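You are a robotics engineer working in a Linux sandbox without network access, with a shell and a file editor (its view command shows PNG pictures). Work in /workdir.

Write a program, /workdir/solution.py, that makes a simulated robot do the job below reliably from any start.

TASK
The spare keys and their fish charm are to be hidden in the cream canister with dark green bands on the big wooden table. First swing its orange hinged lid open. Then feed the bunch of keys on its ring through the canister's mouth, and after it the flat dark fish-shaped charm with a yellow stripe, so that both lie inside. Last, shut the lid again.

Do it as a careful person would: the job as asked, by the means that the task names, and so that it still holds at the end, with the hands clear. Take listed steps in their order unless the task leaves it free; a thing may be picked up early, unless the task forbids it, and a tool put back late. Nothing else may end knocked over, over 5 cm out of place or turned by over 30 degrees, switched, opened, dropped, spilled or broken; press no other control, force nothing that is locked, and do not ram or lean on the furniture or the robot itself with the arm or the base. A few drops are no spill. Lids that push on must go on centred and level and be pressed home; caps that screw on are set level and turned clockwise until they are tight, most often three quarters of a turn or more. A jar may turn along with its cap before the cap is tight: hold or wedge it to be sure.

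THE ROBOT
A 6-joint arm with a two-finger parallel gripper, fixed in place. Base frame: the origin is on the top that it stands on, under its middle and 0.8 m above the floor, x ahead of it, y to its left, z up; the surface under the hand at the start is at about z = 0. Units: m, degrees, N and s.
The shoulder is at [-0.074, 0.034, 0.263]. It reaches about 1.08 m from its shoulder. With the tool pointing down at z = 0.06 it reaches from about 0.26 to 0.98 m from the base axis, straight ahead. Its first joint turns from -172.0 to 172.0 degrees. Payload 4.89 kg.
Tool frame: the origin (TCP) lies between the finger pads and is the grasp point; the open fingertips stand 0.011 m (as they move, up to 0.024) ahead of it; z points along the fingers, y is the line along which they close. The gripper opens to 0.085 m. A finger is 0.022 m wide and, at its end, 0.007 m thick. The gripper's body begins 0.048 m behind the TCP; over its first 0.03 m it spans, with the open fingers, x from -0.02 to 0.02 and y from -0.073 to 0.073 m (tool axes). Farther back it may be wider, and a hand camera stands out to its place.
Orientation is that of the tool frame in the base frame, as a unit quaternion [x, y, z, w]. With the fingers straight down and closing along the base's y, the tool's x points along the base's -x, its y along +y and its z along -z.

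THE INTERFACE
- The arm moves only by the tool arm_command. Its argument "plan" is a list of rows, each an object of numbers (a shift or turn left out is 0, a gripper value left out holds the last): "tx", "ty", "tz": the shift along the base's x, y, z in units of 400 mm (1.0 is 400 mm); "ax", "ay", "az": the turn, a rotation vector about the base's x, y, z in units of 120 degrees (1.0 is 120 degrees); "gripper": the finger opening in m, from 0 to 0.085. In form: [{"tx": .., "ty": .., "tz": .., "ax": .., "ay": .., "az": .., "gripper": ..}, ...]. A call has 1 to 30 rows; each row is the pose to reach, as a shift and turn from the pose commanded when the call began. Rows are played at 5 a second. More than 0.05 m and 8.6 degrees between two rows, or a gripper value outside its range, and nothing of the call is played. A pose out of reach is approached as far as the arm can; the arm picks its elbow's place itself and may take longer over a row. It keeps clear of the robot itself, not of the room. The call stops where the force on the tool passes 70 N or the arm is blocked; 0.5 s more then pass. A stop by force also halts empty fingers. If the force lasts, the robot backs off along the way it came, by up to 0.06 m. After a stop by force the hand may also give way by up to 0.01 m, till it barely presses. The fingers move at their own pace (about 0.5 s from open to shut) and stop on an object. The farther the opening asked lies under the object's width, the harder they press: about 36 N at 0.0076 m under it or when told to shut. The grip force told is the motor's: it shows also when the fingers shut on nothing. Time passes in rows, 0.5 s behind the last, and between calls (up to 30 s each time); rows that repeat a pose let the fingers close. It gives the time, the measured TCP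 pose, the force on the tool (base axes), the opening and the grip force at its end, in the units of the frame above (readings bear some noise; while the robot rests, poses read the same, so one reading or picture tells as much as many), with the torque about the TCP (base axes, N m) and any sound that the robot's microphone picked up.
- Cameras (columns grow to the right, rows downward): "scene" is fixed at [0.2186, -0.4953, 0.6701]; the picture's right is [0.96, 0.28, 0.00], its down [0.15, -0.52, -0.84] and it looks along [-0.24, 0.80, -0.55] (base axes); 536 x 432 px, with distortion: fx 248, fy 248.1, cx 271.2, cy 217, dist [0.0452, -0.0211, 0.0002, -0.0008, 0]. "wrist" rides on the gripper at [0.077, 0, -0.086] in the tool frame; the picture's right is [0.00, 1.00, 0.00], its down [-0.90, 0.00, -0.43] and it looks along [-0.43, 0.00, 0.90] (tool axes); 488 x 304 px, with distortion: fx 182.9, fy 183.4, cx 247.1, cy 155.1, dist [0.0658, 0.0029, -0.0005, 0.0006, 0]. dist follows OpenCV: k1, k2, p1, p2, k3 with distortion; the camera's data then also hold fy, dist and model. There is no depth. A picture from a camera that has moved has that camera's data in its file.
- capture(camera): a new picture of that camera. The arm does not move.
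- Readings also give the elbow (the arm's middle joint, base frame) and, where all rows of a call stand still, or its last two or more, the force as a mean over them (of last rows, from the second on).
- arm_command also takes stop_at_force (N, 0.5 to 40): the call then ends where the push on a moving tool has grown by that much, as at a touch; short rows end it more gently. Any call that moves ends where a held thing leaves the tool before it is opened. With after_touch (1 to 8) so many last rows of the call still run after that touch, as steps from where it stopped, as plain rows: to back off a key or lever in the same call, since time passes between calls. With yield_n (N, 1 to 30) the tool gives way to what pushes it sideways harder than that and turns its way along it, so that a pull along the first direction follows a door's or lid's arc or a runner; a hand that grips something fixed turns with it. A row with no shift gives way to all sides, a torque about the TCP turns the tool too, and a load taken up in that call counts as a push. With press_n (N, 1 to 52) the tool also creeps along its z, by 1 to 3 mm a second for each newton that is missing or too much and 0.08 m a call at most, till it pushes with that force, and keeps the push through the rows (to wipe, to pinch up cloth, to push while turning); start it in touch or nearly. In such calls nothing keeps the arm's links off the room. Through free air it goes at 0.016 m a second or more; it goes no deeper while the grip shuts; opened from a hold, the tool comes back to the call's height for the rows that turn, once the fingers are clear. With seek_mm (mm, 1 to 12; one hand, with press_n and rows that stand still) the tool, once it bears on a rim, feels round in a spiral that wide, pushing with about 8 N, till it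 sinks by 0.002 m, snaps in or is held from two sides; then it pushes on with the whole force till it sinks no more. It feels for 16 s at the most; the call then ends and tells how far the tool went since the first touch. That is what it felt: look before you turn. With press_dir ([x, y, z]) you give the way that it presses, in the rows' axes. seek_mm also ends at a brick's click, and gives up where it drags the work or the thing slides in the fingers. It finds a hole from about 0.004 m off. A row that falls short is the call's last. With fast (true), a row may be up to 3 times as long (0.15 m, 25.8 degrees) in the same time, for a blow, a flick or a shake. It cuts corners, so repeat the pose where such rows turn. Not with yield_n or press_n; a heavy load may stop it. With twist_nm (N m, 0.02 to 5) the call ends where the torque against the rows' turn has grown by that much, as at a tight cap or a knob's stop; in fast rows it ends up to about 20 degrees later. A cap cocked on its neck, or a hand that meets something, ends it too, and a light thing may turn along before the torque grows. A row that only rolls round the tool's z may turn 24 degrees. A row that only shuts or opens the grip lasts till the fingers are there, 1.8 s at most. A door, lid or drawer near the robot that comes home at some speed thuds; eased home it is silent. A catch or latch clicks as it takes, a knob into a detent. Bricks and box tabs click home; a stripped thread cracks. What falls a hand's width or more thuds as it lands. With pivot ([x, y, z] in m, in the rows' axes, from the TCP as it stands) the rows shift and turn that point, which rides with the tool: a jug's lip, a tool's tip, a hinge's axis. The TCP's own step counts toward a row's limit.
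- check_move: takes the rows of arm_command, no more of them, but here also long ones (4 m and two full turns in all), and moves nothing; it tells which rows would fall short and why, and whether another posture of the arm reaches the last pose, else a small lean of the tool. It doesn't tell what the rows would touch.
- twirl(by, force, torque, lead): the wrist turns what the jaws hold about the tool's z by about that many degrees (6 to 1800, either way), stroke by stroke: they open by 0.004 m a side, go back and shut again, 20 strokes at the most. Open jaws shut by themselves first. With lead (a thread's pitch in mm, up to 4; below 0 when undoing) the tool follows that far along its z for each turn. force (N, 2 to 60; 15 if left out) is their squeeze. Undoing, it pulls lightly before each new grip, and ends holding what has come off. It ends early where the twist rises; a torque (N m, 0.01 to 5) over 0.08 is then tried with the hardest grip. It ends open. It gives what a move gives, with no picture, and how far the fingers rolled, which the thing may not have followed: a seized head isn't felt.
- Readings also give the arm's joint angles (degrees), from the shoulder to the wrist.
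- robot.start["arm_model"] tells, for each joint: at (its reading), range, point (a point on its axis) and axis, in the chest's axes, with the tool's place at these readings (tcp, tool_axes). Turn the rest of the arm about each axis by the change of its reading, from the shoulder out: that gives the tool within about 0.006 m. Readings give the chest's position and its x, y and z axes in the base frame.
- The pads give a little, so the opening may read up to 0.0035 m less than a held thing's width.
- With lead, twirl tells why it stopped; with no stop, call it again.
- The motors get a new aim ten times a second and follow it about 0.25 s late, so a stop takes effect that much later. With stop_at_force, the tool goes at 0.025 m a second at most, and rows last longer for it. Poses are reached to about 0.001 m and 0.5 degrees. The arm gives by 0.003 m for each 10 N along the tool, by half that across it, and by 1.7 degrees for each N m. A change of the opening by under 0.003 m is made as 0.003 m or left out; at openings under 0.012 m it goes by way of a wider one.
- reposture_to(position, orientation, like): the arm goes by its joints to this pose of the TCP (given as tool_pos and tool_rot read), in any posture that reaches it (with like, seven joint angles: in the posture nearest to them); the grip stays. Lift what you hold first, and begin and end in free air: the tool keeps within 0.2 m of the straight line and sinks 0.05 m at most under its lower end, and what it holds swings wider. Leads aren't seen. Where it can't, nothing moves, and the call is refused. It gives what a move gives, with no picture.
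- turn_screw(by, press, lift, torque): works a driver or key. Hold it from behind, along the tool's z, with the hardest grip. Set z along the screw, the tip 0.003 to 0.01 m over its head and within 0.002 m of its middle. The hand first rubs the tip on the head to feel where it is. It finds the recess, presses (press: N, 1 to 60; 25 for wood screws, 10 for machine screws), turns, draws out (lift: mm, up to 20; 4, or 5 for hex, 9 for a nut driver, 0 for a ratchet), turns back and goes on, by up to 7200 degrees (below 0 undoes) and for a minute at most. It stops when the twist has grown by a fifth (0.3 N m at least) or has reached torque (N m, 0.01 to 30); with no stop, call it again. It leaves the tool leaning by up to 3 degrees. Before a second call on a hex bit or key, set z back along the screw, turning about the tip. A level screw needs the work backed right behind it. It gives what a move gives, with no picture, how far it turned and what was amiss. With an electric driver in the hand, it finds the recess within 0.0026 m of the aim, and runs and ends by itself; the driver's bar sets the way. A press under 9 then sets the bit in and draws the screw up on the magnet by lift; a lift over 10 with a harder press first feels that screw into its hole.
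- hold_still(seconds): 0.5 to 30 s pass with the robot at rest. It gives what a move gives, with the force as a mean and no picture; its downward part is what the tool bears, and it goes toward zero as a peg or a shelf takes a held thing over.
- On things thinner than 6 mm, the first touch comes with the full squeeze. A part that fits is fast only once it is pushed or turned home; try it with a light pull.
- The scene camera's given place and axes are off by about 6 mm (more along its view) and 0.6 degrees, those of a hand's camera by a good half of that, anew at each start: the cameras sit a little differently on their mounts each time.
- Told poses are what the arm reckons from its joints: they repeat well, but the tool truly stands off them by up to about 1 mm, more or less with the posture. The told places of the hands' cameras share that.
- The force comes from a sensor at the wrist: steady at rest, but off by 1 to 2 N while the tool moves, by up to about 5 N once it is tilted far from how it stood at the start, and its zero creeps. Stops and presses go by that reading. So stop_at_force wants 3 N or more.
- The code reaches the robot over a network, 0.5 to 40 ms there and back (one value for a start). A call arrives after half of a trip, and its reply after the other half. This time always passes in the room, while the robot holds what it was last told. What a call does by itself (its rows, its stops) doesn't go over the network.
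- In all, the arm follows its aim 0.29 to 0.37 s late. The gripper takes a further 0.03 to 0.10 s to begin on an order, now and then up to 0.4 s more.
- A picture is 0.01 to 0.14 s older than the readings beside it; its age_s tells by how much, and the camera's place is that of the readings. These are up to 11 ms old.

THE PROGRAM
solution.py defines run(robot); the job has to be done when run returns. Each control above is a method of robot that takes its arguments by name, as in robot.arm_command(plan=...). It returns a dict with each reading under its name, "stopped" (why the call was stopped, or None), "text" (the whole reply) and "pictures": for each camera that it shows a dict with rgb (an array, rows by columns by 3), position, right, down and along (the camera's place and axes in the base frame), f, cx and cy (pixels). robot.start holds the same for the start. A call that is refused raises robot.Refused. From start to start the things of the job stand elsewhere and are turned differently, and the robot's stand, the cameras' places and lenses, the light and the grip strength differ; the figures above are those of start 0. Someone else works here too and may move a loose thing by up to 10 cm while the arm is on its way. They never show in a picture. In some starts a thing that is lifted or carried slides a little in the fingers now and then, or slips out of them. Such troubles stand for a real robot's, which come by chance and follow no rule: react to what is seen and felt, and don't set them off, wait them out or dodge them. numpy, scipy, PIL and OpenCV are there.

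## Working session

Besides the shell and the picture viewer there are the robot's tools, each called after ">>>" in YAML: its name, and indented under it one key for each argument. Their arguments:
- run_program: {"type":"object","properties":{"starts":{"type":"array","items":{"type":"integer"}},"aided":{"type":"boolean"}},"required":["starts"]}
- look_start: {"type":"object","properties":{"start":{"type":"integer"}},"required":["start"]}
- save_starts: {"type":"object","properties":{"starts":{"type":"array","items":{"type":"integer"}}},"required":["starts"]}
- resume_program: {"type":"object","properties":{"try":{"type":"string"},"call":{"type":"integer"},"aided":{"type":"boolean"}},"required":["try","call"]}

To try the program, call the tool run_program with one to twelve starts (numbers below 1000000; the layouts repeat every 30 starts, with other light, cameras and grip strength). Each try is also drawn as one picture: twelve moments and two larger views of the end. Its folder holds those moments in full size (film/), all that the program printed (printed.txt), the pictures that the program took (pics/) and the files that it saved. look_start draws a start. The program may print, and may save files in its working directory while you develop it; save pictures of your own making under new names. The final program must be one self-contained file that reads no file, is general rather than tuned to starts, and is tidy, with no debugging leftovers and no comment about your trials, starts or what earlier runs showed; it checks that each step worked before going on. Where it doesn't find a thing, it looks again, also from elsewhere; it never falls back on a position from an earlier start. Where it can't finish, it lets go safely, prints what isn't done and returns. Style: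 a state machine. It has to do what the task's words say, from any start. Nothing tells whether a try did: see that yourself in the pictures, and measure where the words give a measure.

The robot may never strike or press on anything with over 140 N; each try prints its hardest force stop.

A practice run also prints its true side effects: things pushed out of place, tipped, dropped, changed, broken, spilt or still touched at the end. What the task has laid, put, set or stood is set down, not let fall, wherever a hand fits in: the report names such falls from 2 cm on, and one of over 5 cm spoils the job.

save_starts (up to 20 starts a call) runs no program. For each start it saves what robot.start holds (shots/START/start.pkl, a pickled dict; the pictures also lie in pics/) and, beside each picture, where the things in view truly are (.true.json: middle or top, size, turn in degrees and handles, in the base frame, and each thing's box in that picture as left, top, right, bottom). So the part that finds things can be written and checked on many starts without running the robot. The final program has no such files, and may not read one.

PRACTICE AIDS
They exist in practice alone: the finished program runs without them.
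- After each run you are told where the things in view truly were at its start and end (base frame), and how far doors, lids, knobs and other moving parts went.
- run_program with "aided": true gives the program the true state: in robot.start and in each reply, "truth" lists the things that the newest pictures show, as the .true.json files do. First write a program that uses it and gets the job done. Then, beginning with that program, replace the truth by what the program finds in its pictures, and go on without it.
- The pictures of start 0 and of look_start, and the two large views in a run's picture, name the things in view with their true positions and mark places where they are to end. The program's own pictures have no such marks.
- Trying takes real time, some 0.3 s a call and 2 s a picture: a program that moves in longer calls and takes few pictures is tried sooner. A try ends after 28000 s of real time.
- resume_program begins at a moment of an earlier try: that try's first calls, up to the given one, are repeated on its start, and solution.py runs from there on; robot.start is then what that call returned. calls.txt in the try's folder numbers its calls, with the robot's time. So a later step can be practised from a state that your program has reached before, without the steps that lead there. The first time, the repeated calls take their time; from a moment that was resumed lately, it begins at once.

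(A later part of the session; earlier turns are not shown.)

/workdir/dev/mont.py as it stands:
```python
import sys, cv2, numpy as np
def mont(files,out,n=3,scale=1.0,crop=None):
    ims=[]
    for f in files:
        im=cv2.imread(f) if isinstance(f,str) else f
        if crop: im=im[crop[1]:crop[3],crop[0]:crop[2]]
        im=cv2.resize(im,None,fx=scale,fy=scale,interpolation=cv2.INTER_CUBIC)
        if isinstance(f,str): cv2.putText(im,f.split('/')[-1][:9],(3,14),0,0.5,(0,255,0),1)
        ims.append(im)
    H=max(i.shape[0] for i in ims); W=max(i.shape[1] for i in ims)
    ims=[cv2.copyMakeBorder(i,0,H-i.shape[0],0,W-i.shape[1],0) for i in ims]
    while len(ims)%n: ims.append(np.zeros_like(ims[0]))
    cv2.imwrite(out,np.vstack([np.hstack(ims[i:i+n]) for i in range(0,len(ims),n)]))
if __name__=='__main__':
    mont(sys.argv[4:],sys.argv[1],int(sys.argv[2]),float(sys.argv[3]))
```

View /workdir/pics/show.png

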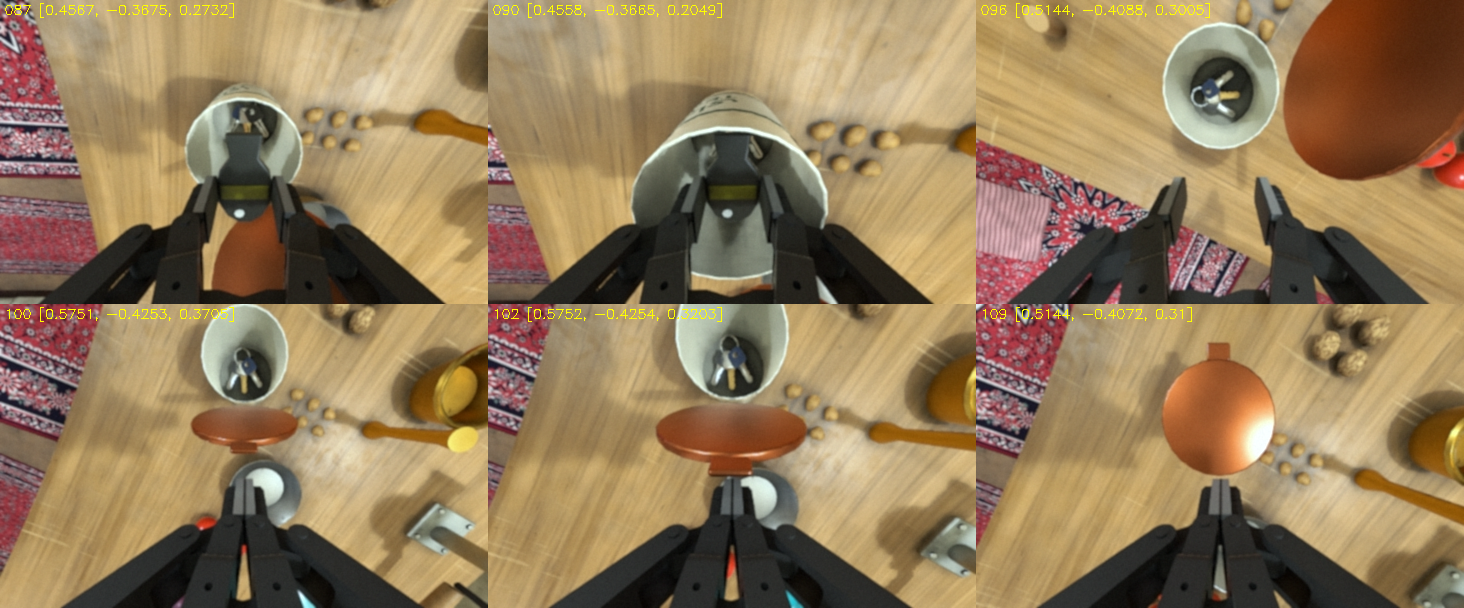

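>>> run_program:
  starts: [372,373,374,375,376,377,378,379,380,381,382,383]

```text
start 372: the program ran to its end; ended at 267 s after 117 calls; force stops 0; side effects: none; picture: runs/044_start372/film.png
truly, at the start (base frame, m): tea canister lid middle [0.46, 0.49, 0.134], turned to -0.0 degrees (shut 0.0, open 110.0); bunch of keys middle [0.602, 0.432, 0.003], turned 120.0 degrees; tea canister middle [0.461, 0.489, 0.065], turned -122.0 degrees; fish magnet middle [0.632, 0.561, 0.003], turned -135.0 degrees; cork middle [0.318, 0.361, 0.015], turned -135.0 degrees
truly, at the end (base frame, m): tea canister lid middle [0.429, 0.425, 0.134], turned to -0.0 degrees (shut 0.0, open 110.0); tea canister middle [0.43, 0.425, 0.065], turned -122.0 degrees; cork middle [0.318, 0.361, 0.015], turned -135.0 degrees; walnut middle [0.277, 0.49, 0.016], turned 168.0 degrees; walnut middle [0.247, 0.459, 0.016], turned -142.0 degrees; shelled walnut middle [0.36, 0.601, 0.006], turned -135.0 degrees; walnut middle [0.246, 0.522, 0.016], turned 35.0 degrees; shelled walnut middle [0.386, 0.626, 0.006], turned -135.0 degrees; walnut middle [0.216, 0.492, 0.015], turned 58.0 degrees; shelled walnut middle [0.335, 0.626, 0.006], turned -135.0 degrees; shelled walnut middle [0.36, 0.652, 0.006], turned -135.0 degrees; shelled walnut middle [0.309, 0.652, 0.006], turned -135.0 degrees; shelled walnut middle [0.335, 0.677, 0.006], turned -135.0 degrees; pomegranate middle [0.107, 0.36, 0.034], turned -66.0 degrees; brass pestle middle [0.237, 0.704, 0.075], turned -135.0 degrees; steel catch bowl middle [0.467, 0.764, 0.023], turned 149.0 degrees
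truly, parts that move: tea canister lid turns from 0 (shut) to 110 (open) degrees: -0 at the start, -0 to 106.5 on the way, -0 at the end
LIFT_LID: the fingers missed the tab
CHECK_CANISTER: the canister has to be looked at in its new place

start 373: the program ran to its end; ended at 202 s after 84 calls; force stops 0; side effects: none; picture: runs/044_start373/film.png
truly, at the start (base frame, m): tea canister lid middle [0.436, 0.432, 0.134], turned to -0.0 degrees (shut 0.0, open 110.0); bunch of keys middle [0.39, 0.32, 0.003], turned 148.0 degrees; tea canister middle [0.435, 0.433, 0.065], turned 34.0 degrees; fish magnet middle [0.561, 0.561, 0.003], turned -135.0 degrees
truly, at the end (base frame, m): tea canister lid middle [0.437, 0.433, 0.134], turned to -0.0 degrees (shut 0.0, open 110.0); cork middle [0.247, 0.361, 0.015], turned -135.0 degrees; walnut middle [0.207, 0.49, 0.016], turned 168.0 degrees; shelled walnut middle [0.264, 0.626, 0.006], turned -135.0 degrees; shelled walnut middle [0.29, 0.652, 0.006], turned -135.0 degrees; walnut middle [0.176, 0.459, 0.016], turned -142.0 degrees; walnut middle [0.176, 0.522, 0.016], turned 35.0 degrees; shelled walnut middle [0.239, 0.652, 0.006], turned -135.0 degrees; walnut middle [0.145, 0.492, 0.015], turned 58.0 degrees; steel catch bowl middle [0.396, 0.764, 0.023], turned 149.0 degrees; ripe tomato middle [0.532, 0.816, 0.023], turned -151.0 degrees; pomegranate middle [0.036, 0.36, 0.034], turned -66.0 degrees
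truly, parts that move: tea canister lid turns from 0 (shut) to 110 (open) degrees: -0 at the start, -0 to 105.1 on the way, -0 at the end

start 374: the program ran to its end; ended at 208 s after 84 calls; force stops 0; side effects: none; picture: runs/044_start374/film.png
truly, at the start (base frame, m): tea canister lid middle [0.494, 0.477, 0.134], turned to -0.0 degrees (shut 0.0, open 110.0); bunch of keys middle [0.326, 0.284, 0.003], turned 136.0 degrees; tea canister middle [0.494, 0.478, 0.065], turned 9.0 degrees; fish magnet middle [0.702, 0.632, 0.003], turned -135.0 degrees
truly, at the end (base frame, m): tea canister lid middle [0.493, 0.476, 0.134], turned to -0.0 degrees (shut 0.0, open 110.0); tea canister middle [0.493, 0.477, 0.065], turned 9.0 degrees; cork middle [0.389, 0.431, 0.015], turned -135.0 degrees; walnut middle [0.348, 0.561, 0.016], turned 168.0 degrees; walnut middle [0.318, 0.53, 0.016], turned -142.0 degrees; walnut middle [0.317, 0.593, 0.016], turned 35.0 degrees; walnut middle [0.287, 0.563, 0.015], turned 58.0 degrees; shelled walnut middle [0.431, 0.722, 0.006], turned -135.0 degrees; shelled walnut middle [0.406, 0.748, 0.006], turned -135.0 degrees; brass pestle middle [0.308, 0.774, 0.075], turned -135.0 degrees; pomegranate middle [0.177, 0.43, 0.034], turned -66.0 degrees; steel catch bowl middle [0.537, 0.834, 0.023], turned 149.0 degrees; brass mortar middle [0.191, 0.742, 0.031], turned -135.0 degrees; pomegranate middle [0.115, 0.495, 0.034], turned 81.0 degrees; pomegranate middle [0.116, 0.369, 0.035], turned 5.0 degrees
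truly, parts that move: tea canister lid turns from 0 (shut) to 110 (open) degrees: -0 at the start, -0 to 107.5 on the way, -0 at the end

start 375: the program ran to its end; ended at 217 s after 89 calls; force stops 0; side effects: none; picture: runs/044_start375/film.png
truly, at the start (base frame, m): tea canister lid middle [0.108, 0.686, 0.134], turned to -0.0 degrees (shut 0.0, open 110.0); bunch of keys middle [0.03, 0.402, 0.003], turned -7.0 degrees; tea canister middle [0.107, 0.686, 0.065], turned 111.0 degrees; fish magnet middle [0.05, 0.843, 0.003], turned -90.0 degrees
truly, at the end (base frame, m): tea canister lid middle [0.108, 0.685, 0.134], turned to -0.0 degrees (shut 0.0, open 110.0); tea canister middle [0.107, 0.685, 0.065], turned 111.0 degrees; cork middle [-0.03, 0.48, 0.015], turned -90.0 degrees; walnut middle [-0.15, 0.543, 0.016], turned -147.0 degrees; shelled walnut middle [-0.17, 0.716, 0.006], turned -90.0 degrees; shelled walnut middle [-0.206, 0.716, 0.006], turned -90.0 degrees; walnut middle [-0.195, 0.501, 0.015], turned 103.0 degrees; steel catch bowl middle [-0.21, 0.87, 0.023], turned -166.0 degrees; brass pestle middle [-0.33, 0.665, 0.075], turned -90.0 degrees
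truly, parts that move: tea canister lid turns from 0 (shut) to 110 (open) degrees: -0 at the start, -0 to 105.2 on the way, -0 at the end

start 376: the program ran to its end; ended at 253 s after 105 calls; force stops 0; side effects: none; picture: runs/044_start376/film.png
truly, at the start (base frame, m): tea canister lid middle [0.118, 0.878, 0.134], turned to -0.0 degrees (shut 0.0, open 110.0); bunch of keys middle [0.108, 0.682, 0.003], turned 74.0 degrees; tea canister middle [0.117, 0.879, 0.065], turned 63.0 degrees; fish magnet middle [0.05, 0.993, 0.003], turned -90.0 degrees
truly, at the end (base frame, m): tea canister lid middle [0.119, 0.879, 0.134], turned to -0.0 degrees (shut 0.0, open 110.0); tea canister middle [0.119, 0.88, 0.065], turned 62.0 degrees; shelled walnut middle [-0.17, 0.866, 0.006], turned -90.0 degrees; shelled walnut middle [-0.17, 0.83, 0.006], turned -90.0 degrees; cork middle [-0.03, 0.63, 0.015], turned -90.0 degrees; shelled walnut middle [-0.206, 0.866, 0.006], turned -90.0 degrees; shelled walnut middle [-0.206, 0.83, 0.006], turned -90.0 degrees; walnut middle [-0.15, 0.693, 0.016], turned -147.0 degrees; steel catch bowl middle [-0.21, 1.02, 0.023], turned -166.0 degrees; shelled walnut middle [-0.242, 0.866, 0.006], turned -90.0 degrees; walnut middle [-0.15, 0.65, 0.016], turned -97.0 degrees; shelled walnut middle [-0.242, 0.83, 0.006], turned -90.0 degrees; walnut middle [-0.195, 0.694, 0.016], turned 80.0 degrees; ripe tomato middle [-0.15, 1.153, 0.023], turned -106.0 degrees; walnut middle [-0.195, 0.651, 0.015], turned 103.0 degrees; brass pestle middle [-0.33, 0.815, 0.075], turned -90.0 degrees
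truly, parts that move: tea canister lid turns from 0 (shut) to 110 (open) degrees: -0 at the start, -0 to 106 on the way, -0 at the end

start 377: the program ran to its end; ended at 292 s after 123 calls; force stops 0; side effects: none; picture: runs/044_start377/film.png
truly, at the start (base frame, m): tea canister lid middle [0.091, 0.717, 0.134], turned to -0.0 degrees (shut 0.0, open 110.0); bunch of keys middle [0.099, 0.491, 0.003], turned 163.0 degrees; tea canister middle [0.091, 0.716, 0.065], turned -165.0 degrees; fish magnet middle [0.05, 0.893, 0.003], turned -90.0 degrees; walnut middle [-0.15, 0.55, 0.016], turned -97.0 degrees; walnut middle [-0.15, 0.593, 0.016], turned -147.0 degrees; cork middle [-0.03, 0.53, 0.015], turned -90.0 degrees; walnut middle [-0.195, 0.551, 0.015], turned 103.0 degrees; walnut middle [-0.195, 0.594, 0.016], turned 80.0 degrees; pomegranate middle [-0.179, 0.38, 0.034], turned -21.0 degrees; brass pestle middle [-0.33, 0.715, 0.075], turned -90.0 degrees
truly, at the end (base frame, m): tea canister lid middle [0.09, 0.716, 0.134], turned to -0.0 degrees (shut 0.0, open 110.0); tea canister middle [0.09, 0.715, 0.065], turned -165.0 degrees; cork middle [-0.03, 0.53, 0.015], turned -90.0 degrees; walnut middle [-0.15, 0.593, 0.016], turned -147.0 degrees; walnut middle [-0.15, 0.55, 0.016], turned -97.0 degrees; shelled walnut middle [-0.17, 0.73, 0.006], turned -90.0 degrees; shelled walnut middle [-0.17, 0.766, 0.006], turned -90.0 degrees; walnut middle [-0.195, 0.594, 0.016], turned 80.0 degrees; walnut middle [-0.195, 0.551, 0.015], turned 103.0 degrees; shelled walnut middle [-0.206, 0.73, 0.006], turned -90.0 degrees; shelled walnut middle [-0.206, 0.766, 0.006], turned -90.0 degrees; shelled walnut middle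 [-0.242, 0.73, 0.006], turned -90.0 degrees; shelled walnut middle [-0.242, 0.766, 0.006], turned -90.0 degrees; pomegranate middle [-0.179, 0.38, 0.034], turned -21.0 degrees
truly, parts that move: tea canister lid turns from 0 (shut) to 110 (open) degrees: -0 at the start, -0 to 106.8 on the way, -0 at the end
PICK: the fingers missed the bunch of keys

start 378: the program ran to its end; ended at 212 s after 88 calls; force stops 0; side effects: none; picture: runs/044_start378/film.png
truly, at the start (base frame, m): tea canister lid middle [0.638, 0.49, 0.134], turned to -0.0 degrees (shut 0.0, open 110.0); bunch of keys middle [0.421, 0.523, 0.003], turned -45.0 degrees; tea canister middle [0.637, 0.49, 0.065], turned 112.0 degrees; fish magnet middle [0.702, 0.632, 0.003], turned -135.0 degrees
truly, at the end (base frame, m): tea canister lid middle [0.637, 0.49, 0.134], turned to -0.0 degrees (shut 0.0, open 110.0); tea canister middle [0.636, 0.49, 0.065], turned 112.0 degrees; cork middle [0.389, 0.431, 0.015], turned -135.0 degrees; walnut middle [0.348, 0.561, 0.016], turned 168.0 degrees; shelled walnut middle [0.431, 0.671, 0.006], turned -135.0 degrees; shelled walnut middle [0.457, 0.697, 0.006], turned -135.0 degrees; walnut middle [0.318, 0.53, 0.016], turned -142.0 degrees; shelled walnut middle [0.406, 0.697, 0.006], turned -135.0 degrees; walnut middle [0.317, 0.593, 0.016], turned 35.0 degrees; shelled walnut middle [0.431, 0.722, 0.006], turned -135.0 degrees; walnut middle [0.287, 0.563, 0.015], turned 58.0 degrees; shelled walnut middle [0.38, 0.722, 0.006], turned -135.0 degrees; shelled walnut middle [0.406, 0.748, 0.006], turned -135.0 degrees; steel catch bowl middle [0.537, 0.834, 0.023], turned 149.0 degrees; brass pestle middle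 [0.308, 0.774, 0.075], turned -135.0 degrees
truly, parts that move: tea canister lid turns from 0 (shut) to 110 (open) degrees: -0 at the start, -0 to 104.9 on the way, -0 at the end

start 379: the program ran to its end; ended at 282 s after 129 calls; force stops 0; side effects: none; picture: runs/044_start379/film.png
truly, at the start (base frame, m): tea canister lid middle [0.431, 0.47, 0.134], turned to -0.0 degrees (shut 0.0, open 110.0); bunch of keys middle [0.391, 0.285, 0.003], turned -36.0 degrees; tea canister middle [0.431, 0.471, 0.065], turned -21.0 degrees; fish magnet middle [0.667, 0.596, 0.003], turned -135.0 degrees; pomegranate middle [0.079, 0.459, 0.034], turned 81.0 degrees; pomegranate middle [0.142, 0.395, 0.034], turned -66.0 degrees; pomegranate middle [0.018, 0.396, 0.034], turned 2.0 degrees; pomegranate middle [0.08, 0.334, 0.035], turned 5.0 degrees; walnut cracker lever middle [-0.126, 0.79, 0.213], turned to 98.0 degrees (shut 0.0, open 100.0)
truly, at the end (base frame, m): tea canister lid middle [0.43, 0.471, 0.134], turned to -0.0 degrees (shut 0.0, open 110.0); walnut middle [0.313, 0.525, 0.016], turned 168.0 degrees; shelled walnut middle [0.396, 0.636, 0.006], turned -135.0 degrees; cork middle [0.354, 0.396, 0.015], turned -135.0 degrees; shelled walnut middle [0.421, 0.662, 0.006], turned -135.0 degrees; walnut middle [0.282, 0.495, 0.016], turned -142.0 degrees; walnut middle [0.282, 0.557, 0.016], turned 35.0 degrees; shelled walnut middle [0.37, 0.662, 0.006], turned -135.0 degrees; shelled walnut middle [0.396, 0.687, 0.006], turned -135.0 degrees; walnut middle [0.251, 0.527, 0.015], turned 58.0 degrees; shelled walnut middle [0.345, 0.687, 0.006], turned -135.0 degrees; shelled walnut middle [0.37, 0.712, 0.006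], turned -135.0 degrees; brass pestle middle [0.272, 0.739, 0.075], turned -135.0 degrees; steel catch bowl middle [0.502, 0.799, 0.023], turned 149.0 degrees; pomegranate middle [0.142, 0.395, 0.034], turned -66.0 degrees; brass mortar middle [0.156, 0.707, 0.031], turned -135.0 degrees
truly, parts that move: tea canister lid turns from 0 (shut) to 110 (open) degrees: -0 at the start, -0 to 105.5 on the way, -0 at the end; walnut cracker lever turns from 0 (shut) to 100 (open) degrees: 98 at the start, 98 to 98 on the way, 98 at the end
PICK: the bunch of keys slipped out of the fingers
PICK: the bunch of keys slipped out of the fingers
PICK: the bunch of keys slipped out of the fingers

start 380: the program ran to its end; ended at 204 s after 84 calls; force stops 0; side effects: none; picture: runs/044_start380/film.png
truly, at the start (base frame, m): tea canister lid middle [0.659, 0.098, 0.134], turned to -0.0 degrees (shut 0.0, open 110.0); bunch of keys middle [0.345, 0.046, 0.003], turned 166.0 degrees; tea canister middle [0.659, 0.097, 0.065], turned -169.0 degrees; fish magnet middle [0.843, 0.0, 0.003], turned 180.0 degrees; walnut cracker lever middle [0.42, 0.698, 0.213], turned to 98.0 degrees (shut 0.0, open 100.0); pomegranate middle [0.331, 0.319, 0.034], turned 36.0 degrees; brass mortar middle [0.56, 0.44, 0.031], turned 180.0 degrees; pomegranate middle [0.33, 0.229, 0.034], turned -111.0 degrees; brass pestle middle [0.665, 0.38, 0.075], turned 180.0 degrees; walnut middle [0.501, 0.245, 0.015], turned 13.0 degrees; pomegranate middle [0.243, 0.317, 0.034], turned -43.0 degrees; walnut middle [0.544, 0.245, 0.016], turned -10.0 degrees; walnut middle [0.5, 0.2, 0.016], turned 173.0 degrees; walnut middle [0.543, 0.2, 0.016], turned 123.0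 degrees; pomegranate middle [0.243, 0.229, 0.035], turned -40.0 degrees
truly, at the end (base frame, m): tea canister lid middle [0.659, 0.098, 0.134], turned to -0.0 degrees (shut 0.0, open 110.0); tea canister middle [0.66, 0.097, 0.065], turned -168.0 degrees; cork middle [0.48, 0.08, 0.015], turned 180.0 degrees; shelled walnut middle [0.68, 0.22, 0.006], turned 180.0 degrees; walnut middle [0.543, 0.2, 0.016], turned 123.0 degrees; shelled walnut middle [0.716, 0.22, 0.006], turned 180.0 degrees; shelled walnut middle [0.68, 0.256, 0.006], turned 180.0 degrees; walnut middle [0.5, 0.2, 0.016], turned 173.0 degrees; shelled walnut middle [0.716, 0.256, 0.006], turned 180.0 degrees; walnut middle [0.544, 0.245, 0.016], turned -10.0 degrees; walnut middle [0.501, 0.245, 0.015], turned 13.0 degrees; steel catch bowl middle [0.87, 0.26, 0.023], turned 104.0 degrees; brass pestle middle [0.665, 0.38, 0.075], turned 180.0 degrees; pomegranate middle [0.33, 0.229, 0.034], turned -111.0 degrees; ripe tomato middle [1.003, 0.2, 0.023], turned 164.0 degrees
truly, parts that move: tea canister lid turns from 0 (shut) to 110 (open) degrees: -0 at the start, -0 to 106.2 on the way, -0 at the end; walnut cracker lever turns from 0 (shut) to 100 (open) degrees: 98 at the start, 98 to 98 on the way, 98 at the end

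start 381: the program ran to its end; ended at 273 s after 112 calls; force stops 0; side effects: none; picture: runs/044_start381/film.png
truly, at the start (base frame, m): tea canister lid middle [0.079, 0.716, 0.134], turned to -0.0 degrees (shut 0.0, open 110.0); bunch of keys middle [0.049, 0.444, 0.003], turned -91.0 degrees; tea canister middle [0.08, 0.716, 0.065], turned -107.0 degrees; fish magnet middle [0.0, 0.843, 0.003], turned -90.0 degrees
truly, at the end (base frame, m): tea canister lid middle [0.03, 0.74, 0.134], turned to -0.0 degrees (shut 0.0, open 110.0); tea canister middle [0.031, 0.739, 0.065], turned -107.0 degrees; cork middle [-0.08, 0.48, 0.015], turned -90.0 degrees; shelled walnut middle [-0.22, 0.716, 0.006], turned -90.0 degrees; shelled walnut middle [-0.22, 0.68, 0.006], turned -90.0 degrees; walnut middle [-0.2, 0.543, 0.016], turned -147.0 degrees; shelled walnut middle [-0.256, 0.716, 0.006], turned -90.0 degrees; shelled walnut middle [-0.256, 0.68, 0.006], turned -90.0 degrees; walnut middle [-0.2, 0.5, 0.016], turned -97.0 degrees; walnut middle [-0.245, 0.543, 0.016], turned 80.0 degrees; steel catch bowl middle [-0.26, 0.87, 0.023], turned -166.0 degrees; shelled walnut middle [-0.292, 0.68, 0.006], turned -90.0 degrees; walnut middle [-0.245, 0.5, 0.015], turned 103.0 degrees
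truly, parts that move: tea canister lid turns from 0 (shut) to 110 (open) degrees: -0 at the start, -0 to 106.2 on the way, -0 at the end
LIFT_LID: the canister is not where it was

start 382: the program ran to its end; ended at 256 s after 112 calls; force stops 0; side effects: none; picture: runs/044_start382/film.png
truly, at the start (base frame, m): tea canister lid middle [0.472, 0.565, 0.134], turned to -0.0 degrees (shut 0.0, open 110.0); bunch of keys middle [0.676, 0.472, 0.003], turned -151.0 degrees; tea canister middle [0.472, 0.566, 0.065], turned -43.0 degrees; fish magnet middle [0.667, 0.596, 0.003], turned -135.0 degrees; walnut cracker lever middle [-0.126, 0.79, 0.213], turned to 98.0 degrees (shut 0.0, open 100.0); pomegranate middle [0.079, 0.459, 0.034], turned 81.0 degrees; pomegranate middle [0.142, 0.395, 0.034], turned -66.0 degrees; pomegranate middle [0.018, 0.396, 0.034], turned 2.0 degrees; brass mortar middle [0.156, 0.707, 0.031], turned -135.0 degrees; walnut middle [0.251, 0.527, 0.015], turned 58.0 degrees; pomegranate middle [0.08, 0.334, 0.035], turned 5.0 degrees; brass pestle middle [0.272, 0.739, 0.075], turned -135.0 degrees; walnut middle [0.282, 0.557, 0.016], turned 35.0 degrees; walnut middle [0.282, 0.495, 0.016], turned -142.0 degrees
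truly, at the end (base frame, m): tea canister lid middle [0.511, 0.528, 0.134], turned to -0.0 degrees (shut 0.0, open 110.0); tea canister middle [0.512, 0.529, 0.065], turned -43.0 degrees; shelled walnut middle [0.421, 0.662, 0.006], turned -135.0 degrees; shelled walnut middle [0.396, 0.636, 0.006], turned -135.0 degrees; shelled walnut middle [0.396, 0.687, 0.006], turned -135.0 degrees; shelled walnut middle [0.37, 0.662, 0.006], turned -135.0 degrees; walnut middle [0.313, 0.525, 0.016], turned 168.0 degrees; steel catch bowl middle [0.502, 0.799, 0.023], turned 149.0 degrees; shelled walnut middle [0.37, 0.712, 0.006], turned -135.0 degrees; shelled walnut middle [0.345, 0.687, 0.006], turned -135.0 degrees; cork middle [0.354, 0.396, 0.015], turned -135.0 degrees; walnut middle [0.282, 0.557, 0.016], turned 35.0 degrees; walnut middle [0.282, 0.495, 0.016], turned -142.0 degrees; ripe tomato middle [0.639, 0.851, 0.023], turned -151.0 degrees; brass pestle middle [0.272, 0.739, 0.075], turned -135.0 degrees; walnut middle [0.251, 0.527, 0.015], turned 58.0 degrees
truly, parts that move: tea canister lid turns from 0 (shut) to 110 (open) degrees: -0 at the start, -0 to 104.4 on the way, -0 at the end; walnut cracker lever turns from 0 (shut) to 100 (open) degrees: 98 at the start, 98 to 98 on the way, 98 at the end
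LIFT_LID: the fingers missed the tab
CHECK_CANISTER: the canister has to be looked at in its new place

start 383: the program ran to its end; ended at 211 s after 93 calls; force stops 0; side effects: none; picture: runs/044_start383/film.png
truly, at the start (base frame, m): tea canister lid middle [0.616, 0.018, 0.134], turned to -0.0 degrees (shut 0.0, open 110.0); bunch of keys middle [0.384, -0.138, 0.003], turned 74.0 degrees; tea canister middle [0.616, 0.019, 0.065], turned -2.0 degrees; fish magnet middle [0.793, -0.05, 0.003], turned 180.0 degrees; walnut middle [0.45, 0.15, 0.016], turned 173.0 degrees; pomegranate middle [0.28, 0.179, 0.034], turned -111.0 degrees; walnut middle [0.45, 0.195, 0.015], turned 13.0 degrees
truly, at the end (base frame, m): tea canister lid middle [0.614, -0.072, 0.134], turned to -0.0 degrees (shut 0.0, open 110.0); tea canister middle [0.614, -0.071, 0.065], turned -2.0 degrees; cork middle [0.43, 0.03, 0.015], turned 180.0 degrees; walnut middle [0.493, 0.15, 0.016], turned 123.0 degrees; shelled walnut middle [0.63, 0.206, 0.006], turned -180.0 degrees; walnut middle [0.45, 0.15, 0.016], turned 173.0 degrees; walnut middle [0.493, 0.195, 0.016], turned -10.0 degrees; shelled walnut middle [0.63, 0.242, 0.006], turned -180.0 degrees; walnut middle [0.45, 0.195, 0.015], turned 13.0 degrees; steel catch bowl middle [0.82, 0.21, 0.023], turned 104.0 degrees; brass pestle middle [0.615, 0.33, 0.075], turned -180.0 degrees; ripe tomato middle [0.953, 0.15, 0.023], turned 164.0 degrees; pomegranate middle [0.28, 0.179, 0.034], turned -111.0 degrees
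truly, parts that move: tea canister lid turns from 0 (shut) to 110 (open) degrees: -0 at the start, -0 to 104.7 on the way, -0 at the end
LIFT_LID: the canister is not where it was
CHECK_CANISTER: the canister has to be looked at in its new place
```

```bash
cd /workdir && md5sum solution.py && cat dev/inside.py && python3 dev/inside.py 044
```

```text
13a2f0564bacfc530a311216572fc6a6  solution.py
# montage for unaided runs: the last picture straight through the mouth, and the last picture of all
import sys,glob,json,cv2,numpy as np
sys.path.insert(0,'/workdir/dev')
from mont import mont
ims=[]
def crop(f,P,size=0.075):
    j=json.load(open(f[:-3]+'json')); im=cv2.imread(f); A=np.array([j['right'],j['down'],j['along']]); q=A@(P-np.array(j['position']))
    c=np.array([j['cx']+j['f']*q[0]/q[2],j['cy']+j['f']*q[1]/q[2]]); r=j['f']*size/q[2]; s=200/(2*r)
    return cv2.warpAffine(im,np.float32([[s,0,100-s*c[0]],[0,s,100-s*c[1]]]),(200,200),flags=cv2.INTER_CUBIC)
for run in [r for a in sys.argv[1:] for r in sorted(glob.glob(f'/workdir/runs/{a}*'))]:
    F=sorted(glob.glob(run+'/pics/*wrist.png')); J=[json.load(open(f[:-3]+'json')) for f in F]
    def aim(j,z):
        e=np.array(j['position']); return np.array([e[0],e[1],z])
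    top=aim(J[-1],0.135); pick=None
    for f,j in list(zip(F,J))[-4::-1]:
        e=np.array(j['position'])
        if min(abs(e[2]-0.30),abs(e[2]-0.26))<0.008 and np.linalg.norm(e[:2]-top[:2])<0.11: pick=f; break
    a=crop(pick,(aim(j,0.01)+top*[1,1,0]+[0,0,0.01])/2 if np.linalg.norm(e[:2]-top[:2])>0.02 else aim(j,0.01),0.07) if pick else np.zeros((200,200,3),np.uint8)
    a=np.uint8(np.clip(a*(170/max(np.percentile(a[60:140,60:140],85),1)),0,255))
    cv2.putText(a,run.split('start')[1]+' '+(pick or '')[-13:-10],(3,14),0,0.5,(0,0,255),2); ims+=[a,crop(F[-1],top,0.1)]
mont(ims,'/workdir/pics/inside.png',8)
```

View /workdir/pics/inside.png

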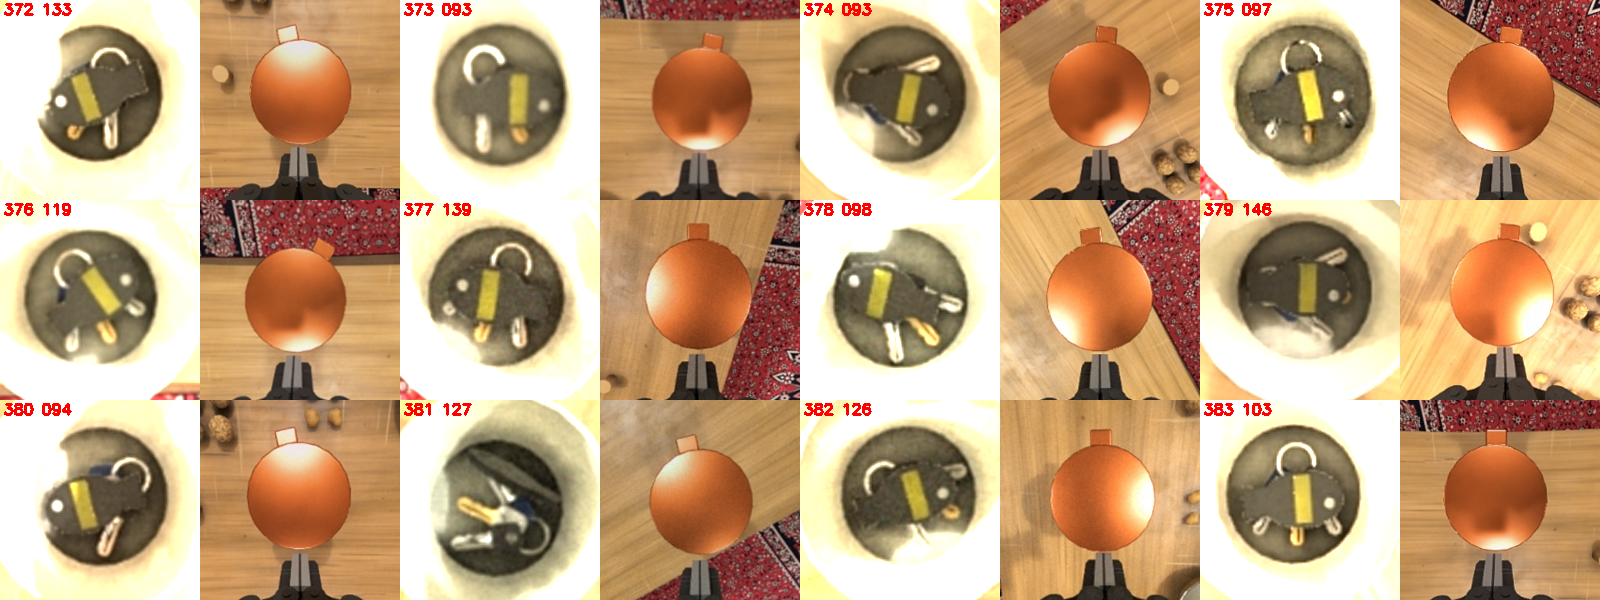

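```bash
cd /workdir && for d in runs/044*; do echo "== $d"; cat $d/printed.txt; done; ls runs/044_start372; cat dev/zoom_in.py
```

```text
== runs/044_start372
LIFT_LID: the fingers missed the tab
CHECK_CANISTER: the canister has to be looked at in its new place
== runs/044_start373
== runs/044_start374
== runs/044_start375
== runs/044_start376
== runs/044_start377
PICK: the fingers missed the bunch of keys
== runs/044_start378
== runs/044_start379
PICK: the bunch of keys slipped out of the fingers
PICK: the bunch of keys slipped out of the fingers
PICK: the bunch of keys slipped out of the fingers
== runs/044_start380
== runs/044_start381
LIFT_LID: the canister is not where it was
== runs/044_start382
LIFT_LID: the fingers missed the tab
CHECK_CANISTER: the canister has to be looked at in its new place
== runs/044_start383
LIFT_LID: the canister is not where it was
CHECK_CANISTER: the canister has to be looked at in its new place
calls.txt
film
film.png
pics
printed.txt
solution.py
# all pictures straight through the mouth of a run, enlarged
import sys,glob,json,cv2,numpy as np
sys.argv,runs=sys.argv[:1],sys.argv[1:]
sys.path.insert(0,'/workdir/dev'); from mont import mont
ims=[]
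for run in runs:
    F=sorted(glob.glob(f'/workdir/runs/{run}/pics/*wrist.png')); J=[json.load(open(f[:-3]+'json')) for f in F]; top=np.array(J[-1]['position'])
    for f,j in [(f,j) for f,j in zip(F[:-3],J[:-3]) if abs(j['position'][2]-0.3)<0.004 and np.linalg.norm(np.array(j['position'][:2])-top[:2])<0.06][-2:]:
        e=np.array(j['position']); im=cv2.imread(f); q=np.array([j['right'],j['down'],j['along']])@(np.array([(e[0]+top[0])/2,(e[1]+top[1])/2,0.01])-e)
        c=np.array([j['cx']+j['f']*q[0]/q[2],j['cy']+j['f']*q[1]/q[2]]); s=360/(2*j['f']*0.06/q[2])
        a=cv2.warpAffine(im,np.float32([[s,0,180-s*c[0]],[0,s,180-s*c[1]]]),(360,360),flags=cv2.INTER_CUBIC)
        a=np.uint8(np.clip(a*(130/np.median(a[110:250,110:250])),0,255)); cv2.putText(a,run[-3:]+' '+f[-13:-10],(3,16),0,0.6,(0,0,255),2); ims.append(a)
mont(ims,'/workdir/pics/z.png',min(4,len(ims)))
```

```bash
cd /workdir && python3 dev/zoom_in.py 044_start381
```

```text
(no output)
```

View /workdir/pics/z.png

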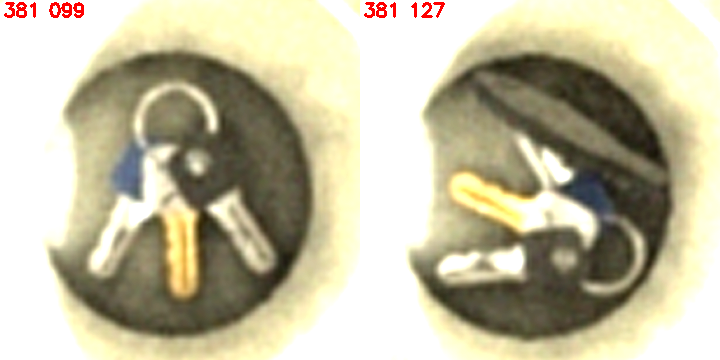

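View /workdir/runs/044_start381/film.png

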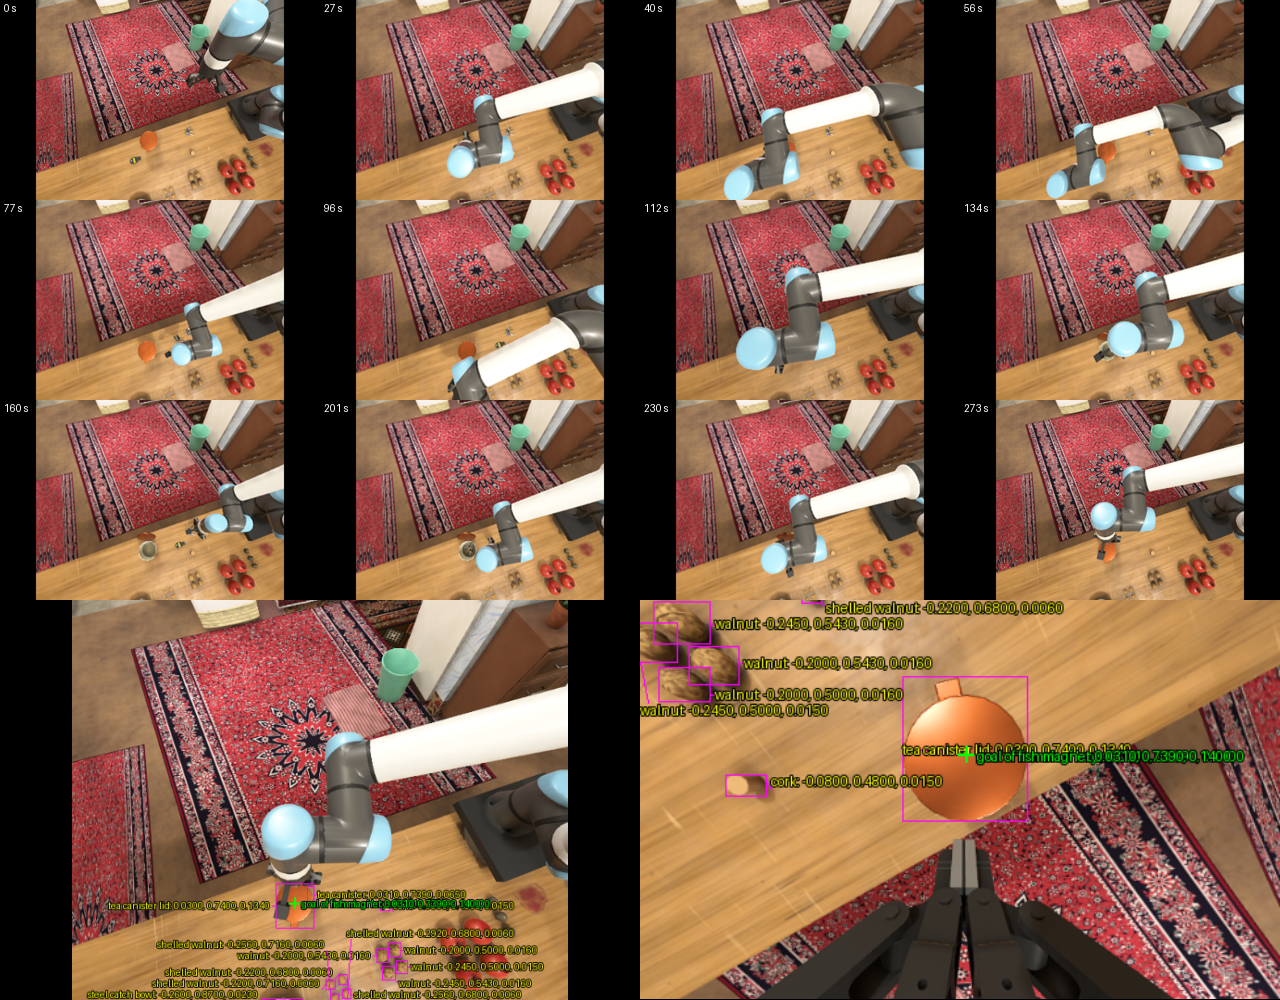

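```bash
cd /workdir && md5sum solution.py runs/04[234]*/solution.py | awk '{print $1}' | sort | uniq -c; python3 -m py_compile solution.py && echo compiles; grep -n "^import\|^from" solution.py; echo "--- leftovers:"; grep -n -i "open(\|imwrite\|imread\|pickle\|truth\|debug\|np.load\|np.save\|TODO\|trial\|earlier run\|start [0-9]" solution.py; echo "--- head"; sed -n 1,30p solution.py; echo "--- slips"; grep -c slipped runs/04[234]*/printed.txt | grep -v ":0"; grep -h "" runs/04[234]*/printed.txt | sort | uniq -c
```

```text
     37 13a2f0564bacfc530a311216572fc6a6
compiles
8:import itertools
9:from collections import Counter
10:from contextlib import contextmanager, suppress
11:from dataclasses import dataclass, replace
12:from enum import Enum, auto
13:from functools import lru_cache
15:import cv2
16:import numpy as np
17:from scipy.spatial.transform import Rotation
--- leftovers:
918:    def score(trial):
919:        return sum(paint_match(picture, trial, gap)[0].sum() for picture in pictures)
1478:    def push_lid_open(self):
--- head
"""Hide the keys and their fish charm in the tea canister.

A state machine (class Job) finds the canister, swings its lid open, feeds the keys and then the
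fish through the mouth and shuts the lid. Things are found by laying models of their shapes over
the pictures; every motion is checked against a model of the arm and the canister before it is made.
Lengths are in metres and angles in radians, in the robot's base frame, unless said otherwise.
"""
import itertools
from collections import Counter
from contextlib import contextmanager, suppress
from dataclasses import dataclass, replace
from enum import Enum, auto
from functools import lru_cache

import cv2
import numpy as np
from scipy.spatial.transform import Rotation

DEG = np.pi / 180
UP = np.array([0.0, 0.0, 1.0])


class Setback(Exception):
    """A step did not work; the state machine decides how to go on."""


# ------------------------------------------------------------------------------------ geometry

def unit(v):
    return v / np.linalg.norm(v, axis=-1, keepdims=True)
--- slips
runs/043_start360/printed.txt:2
runs/043_start361/printed.txt:1
runs/043_start364/printed.txt:1
runs/043_start368/printed.txt:3
runs/043_start370/printed.txt:2
runs/044_start379/printed.txt:3
      1 CHECK_CANISTER: the canister does not show clearly
      5 CHECK_CANISTER: the canister has to be looked at in its new place
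      1 FEED: the bunch of keys does not fit through the mouth as it is held
      4 FEED: the bunch of keys slipped out of the fingers
      1 FIND_CANISTER: there is no free way to the next place
      1 LIFT_LID: a finger met the lid
      4 LIFT_LID: the canister is not where it was
      2 LIFT_LID: the fingers missed the tab
      1 PICK: the bunch of keys did not stay in place
      8 PICK: the bunch of keys slipped out of the fingers
      2 PICK: the canister is not where it was
      3 PICK: the fingers missed the bunch of keys
      1 PUSH_LID_OPEN: the canister is not where it was
```

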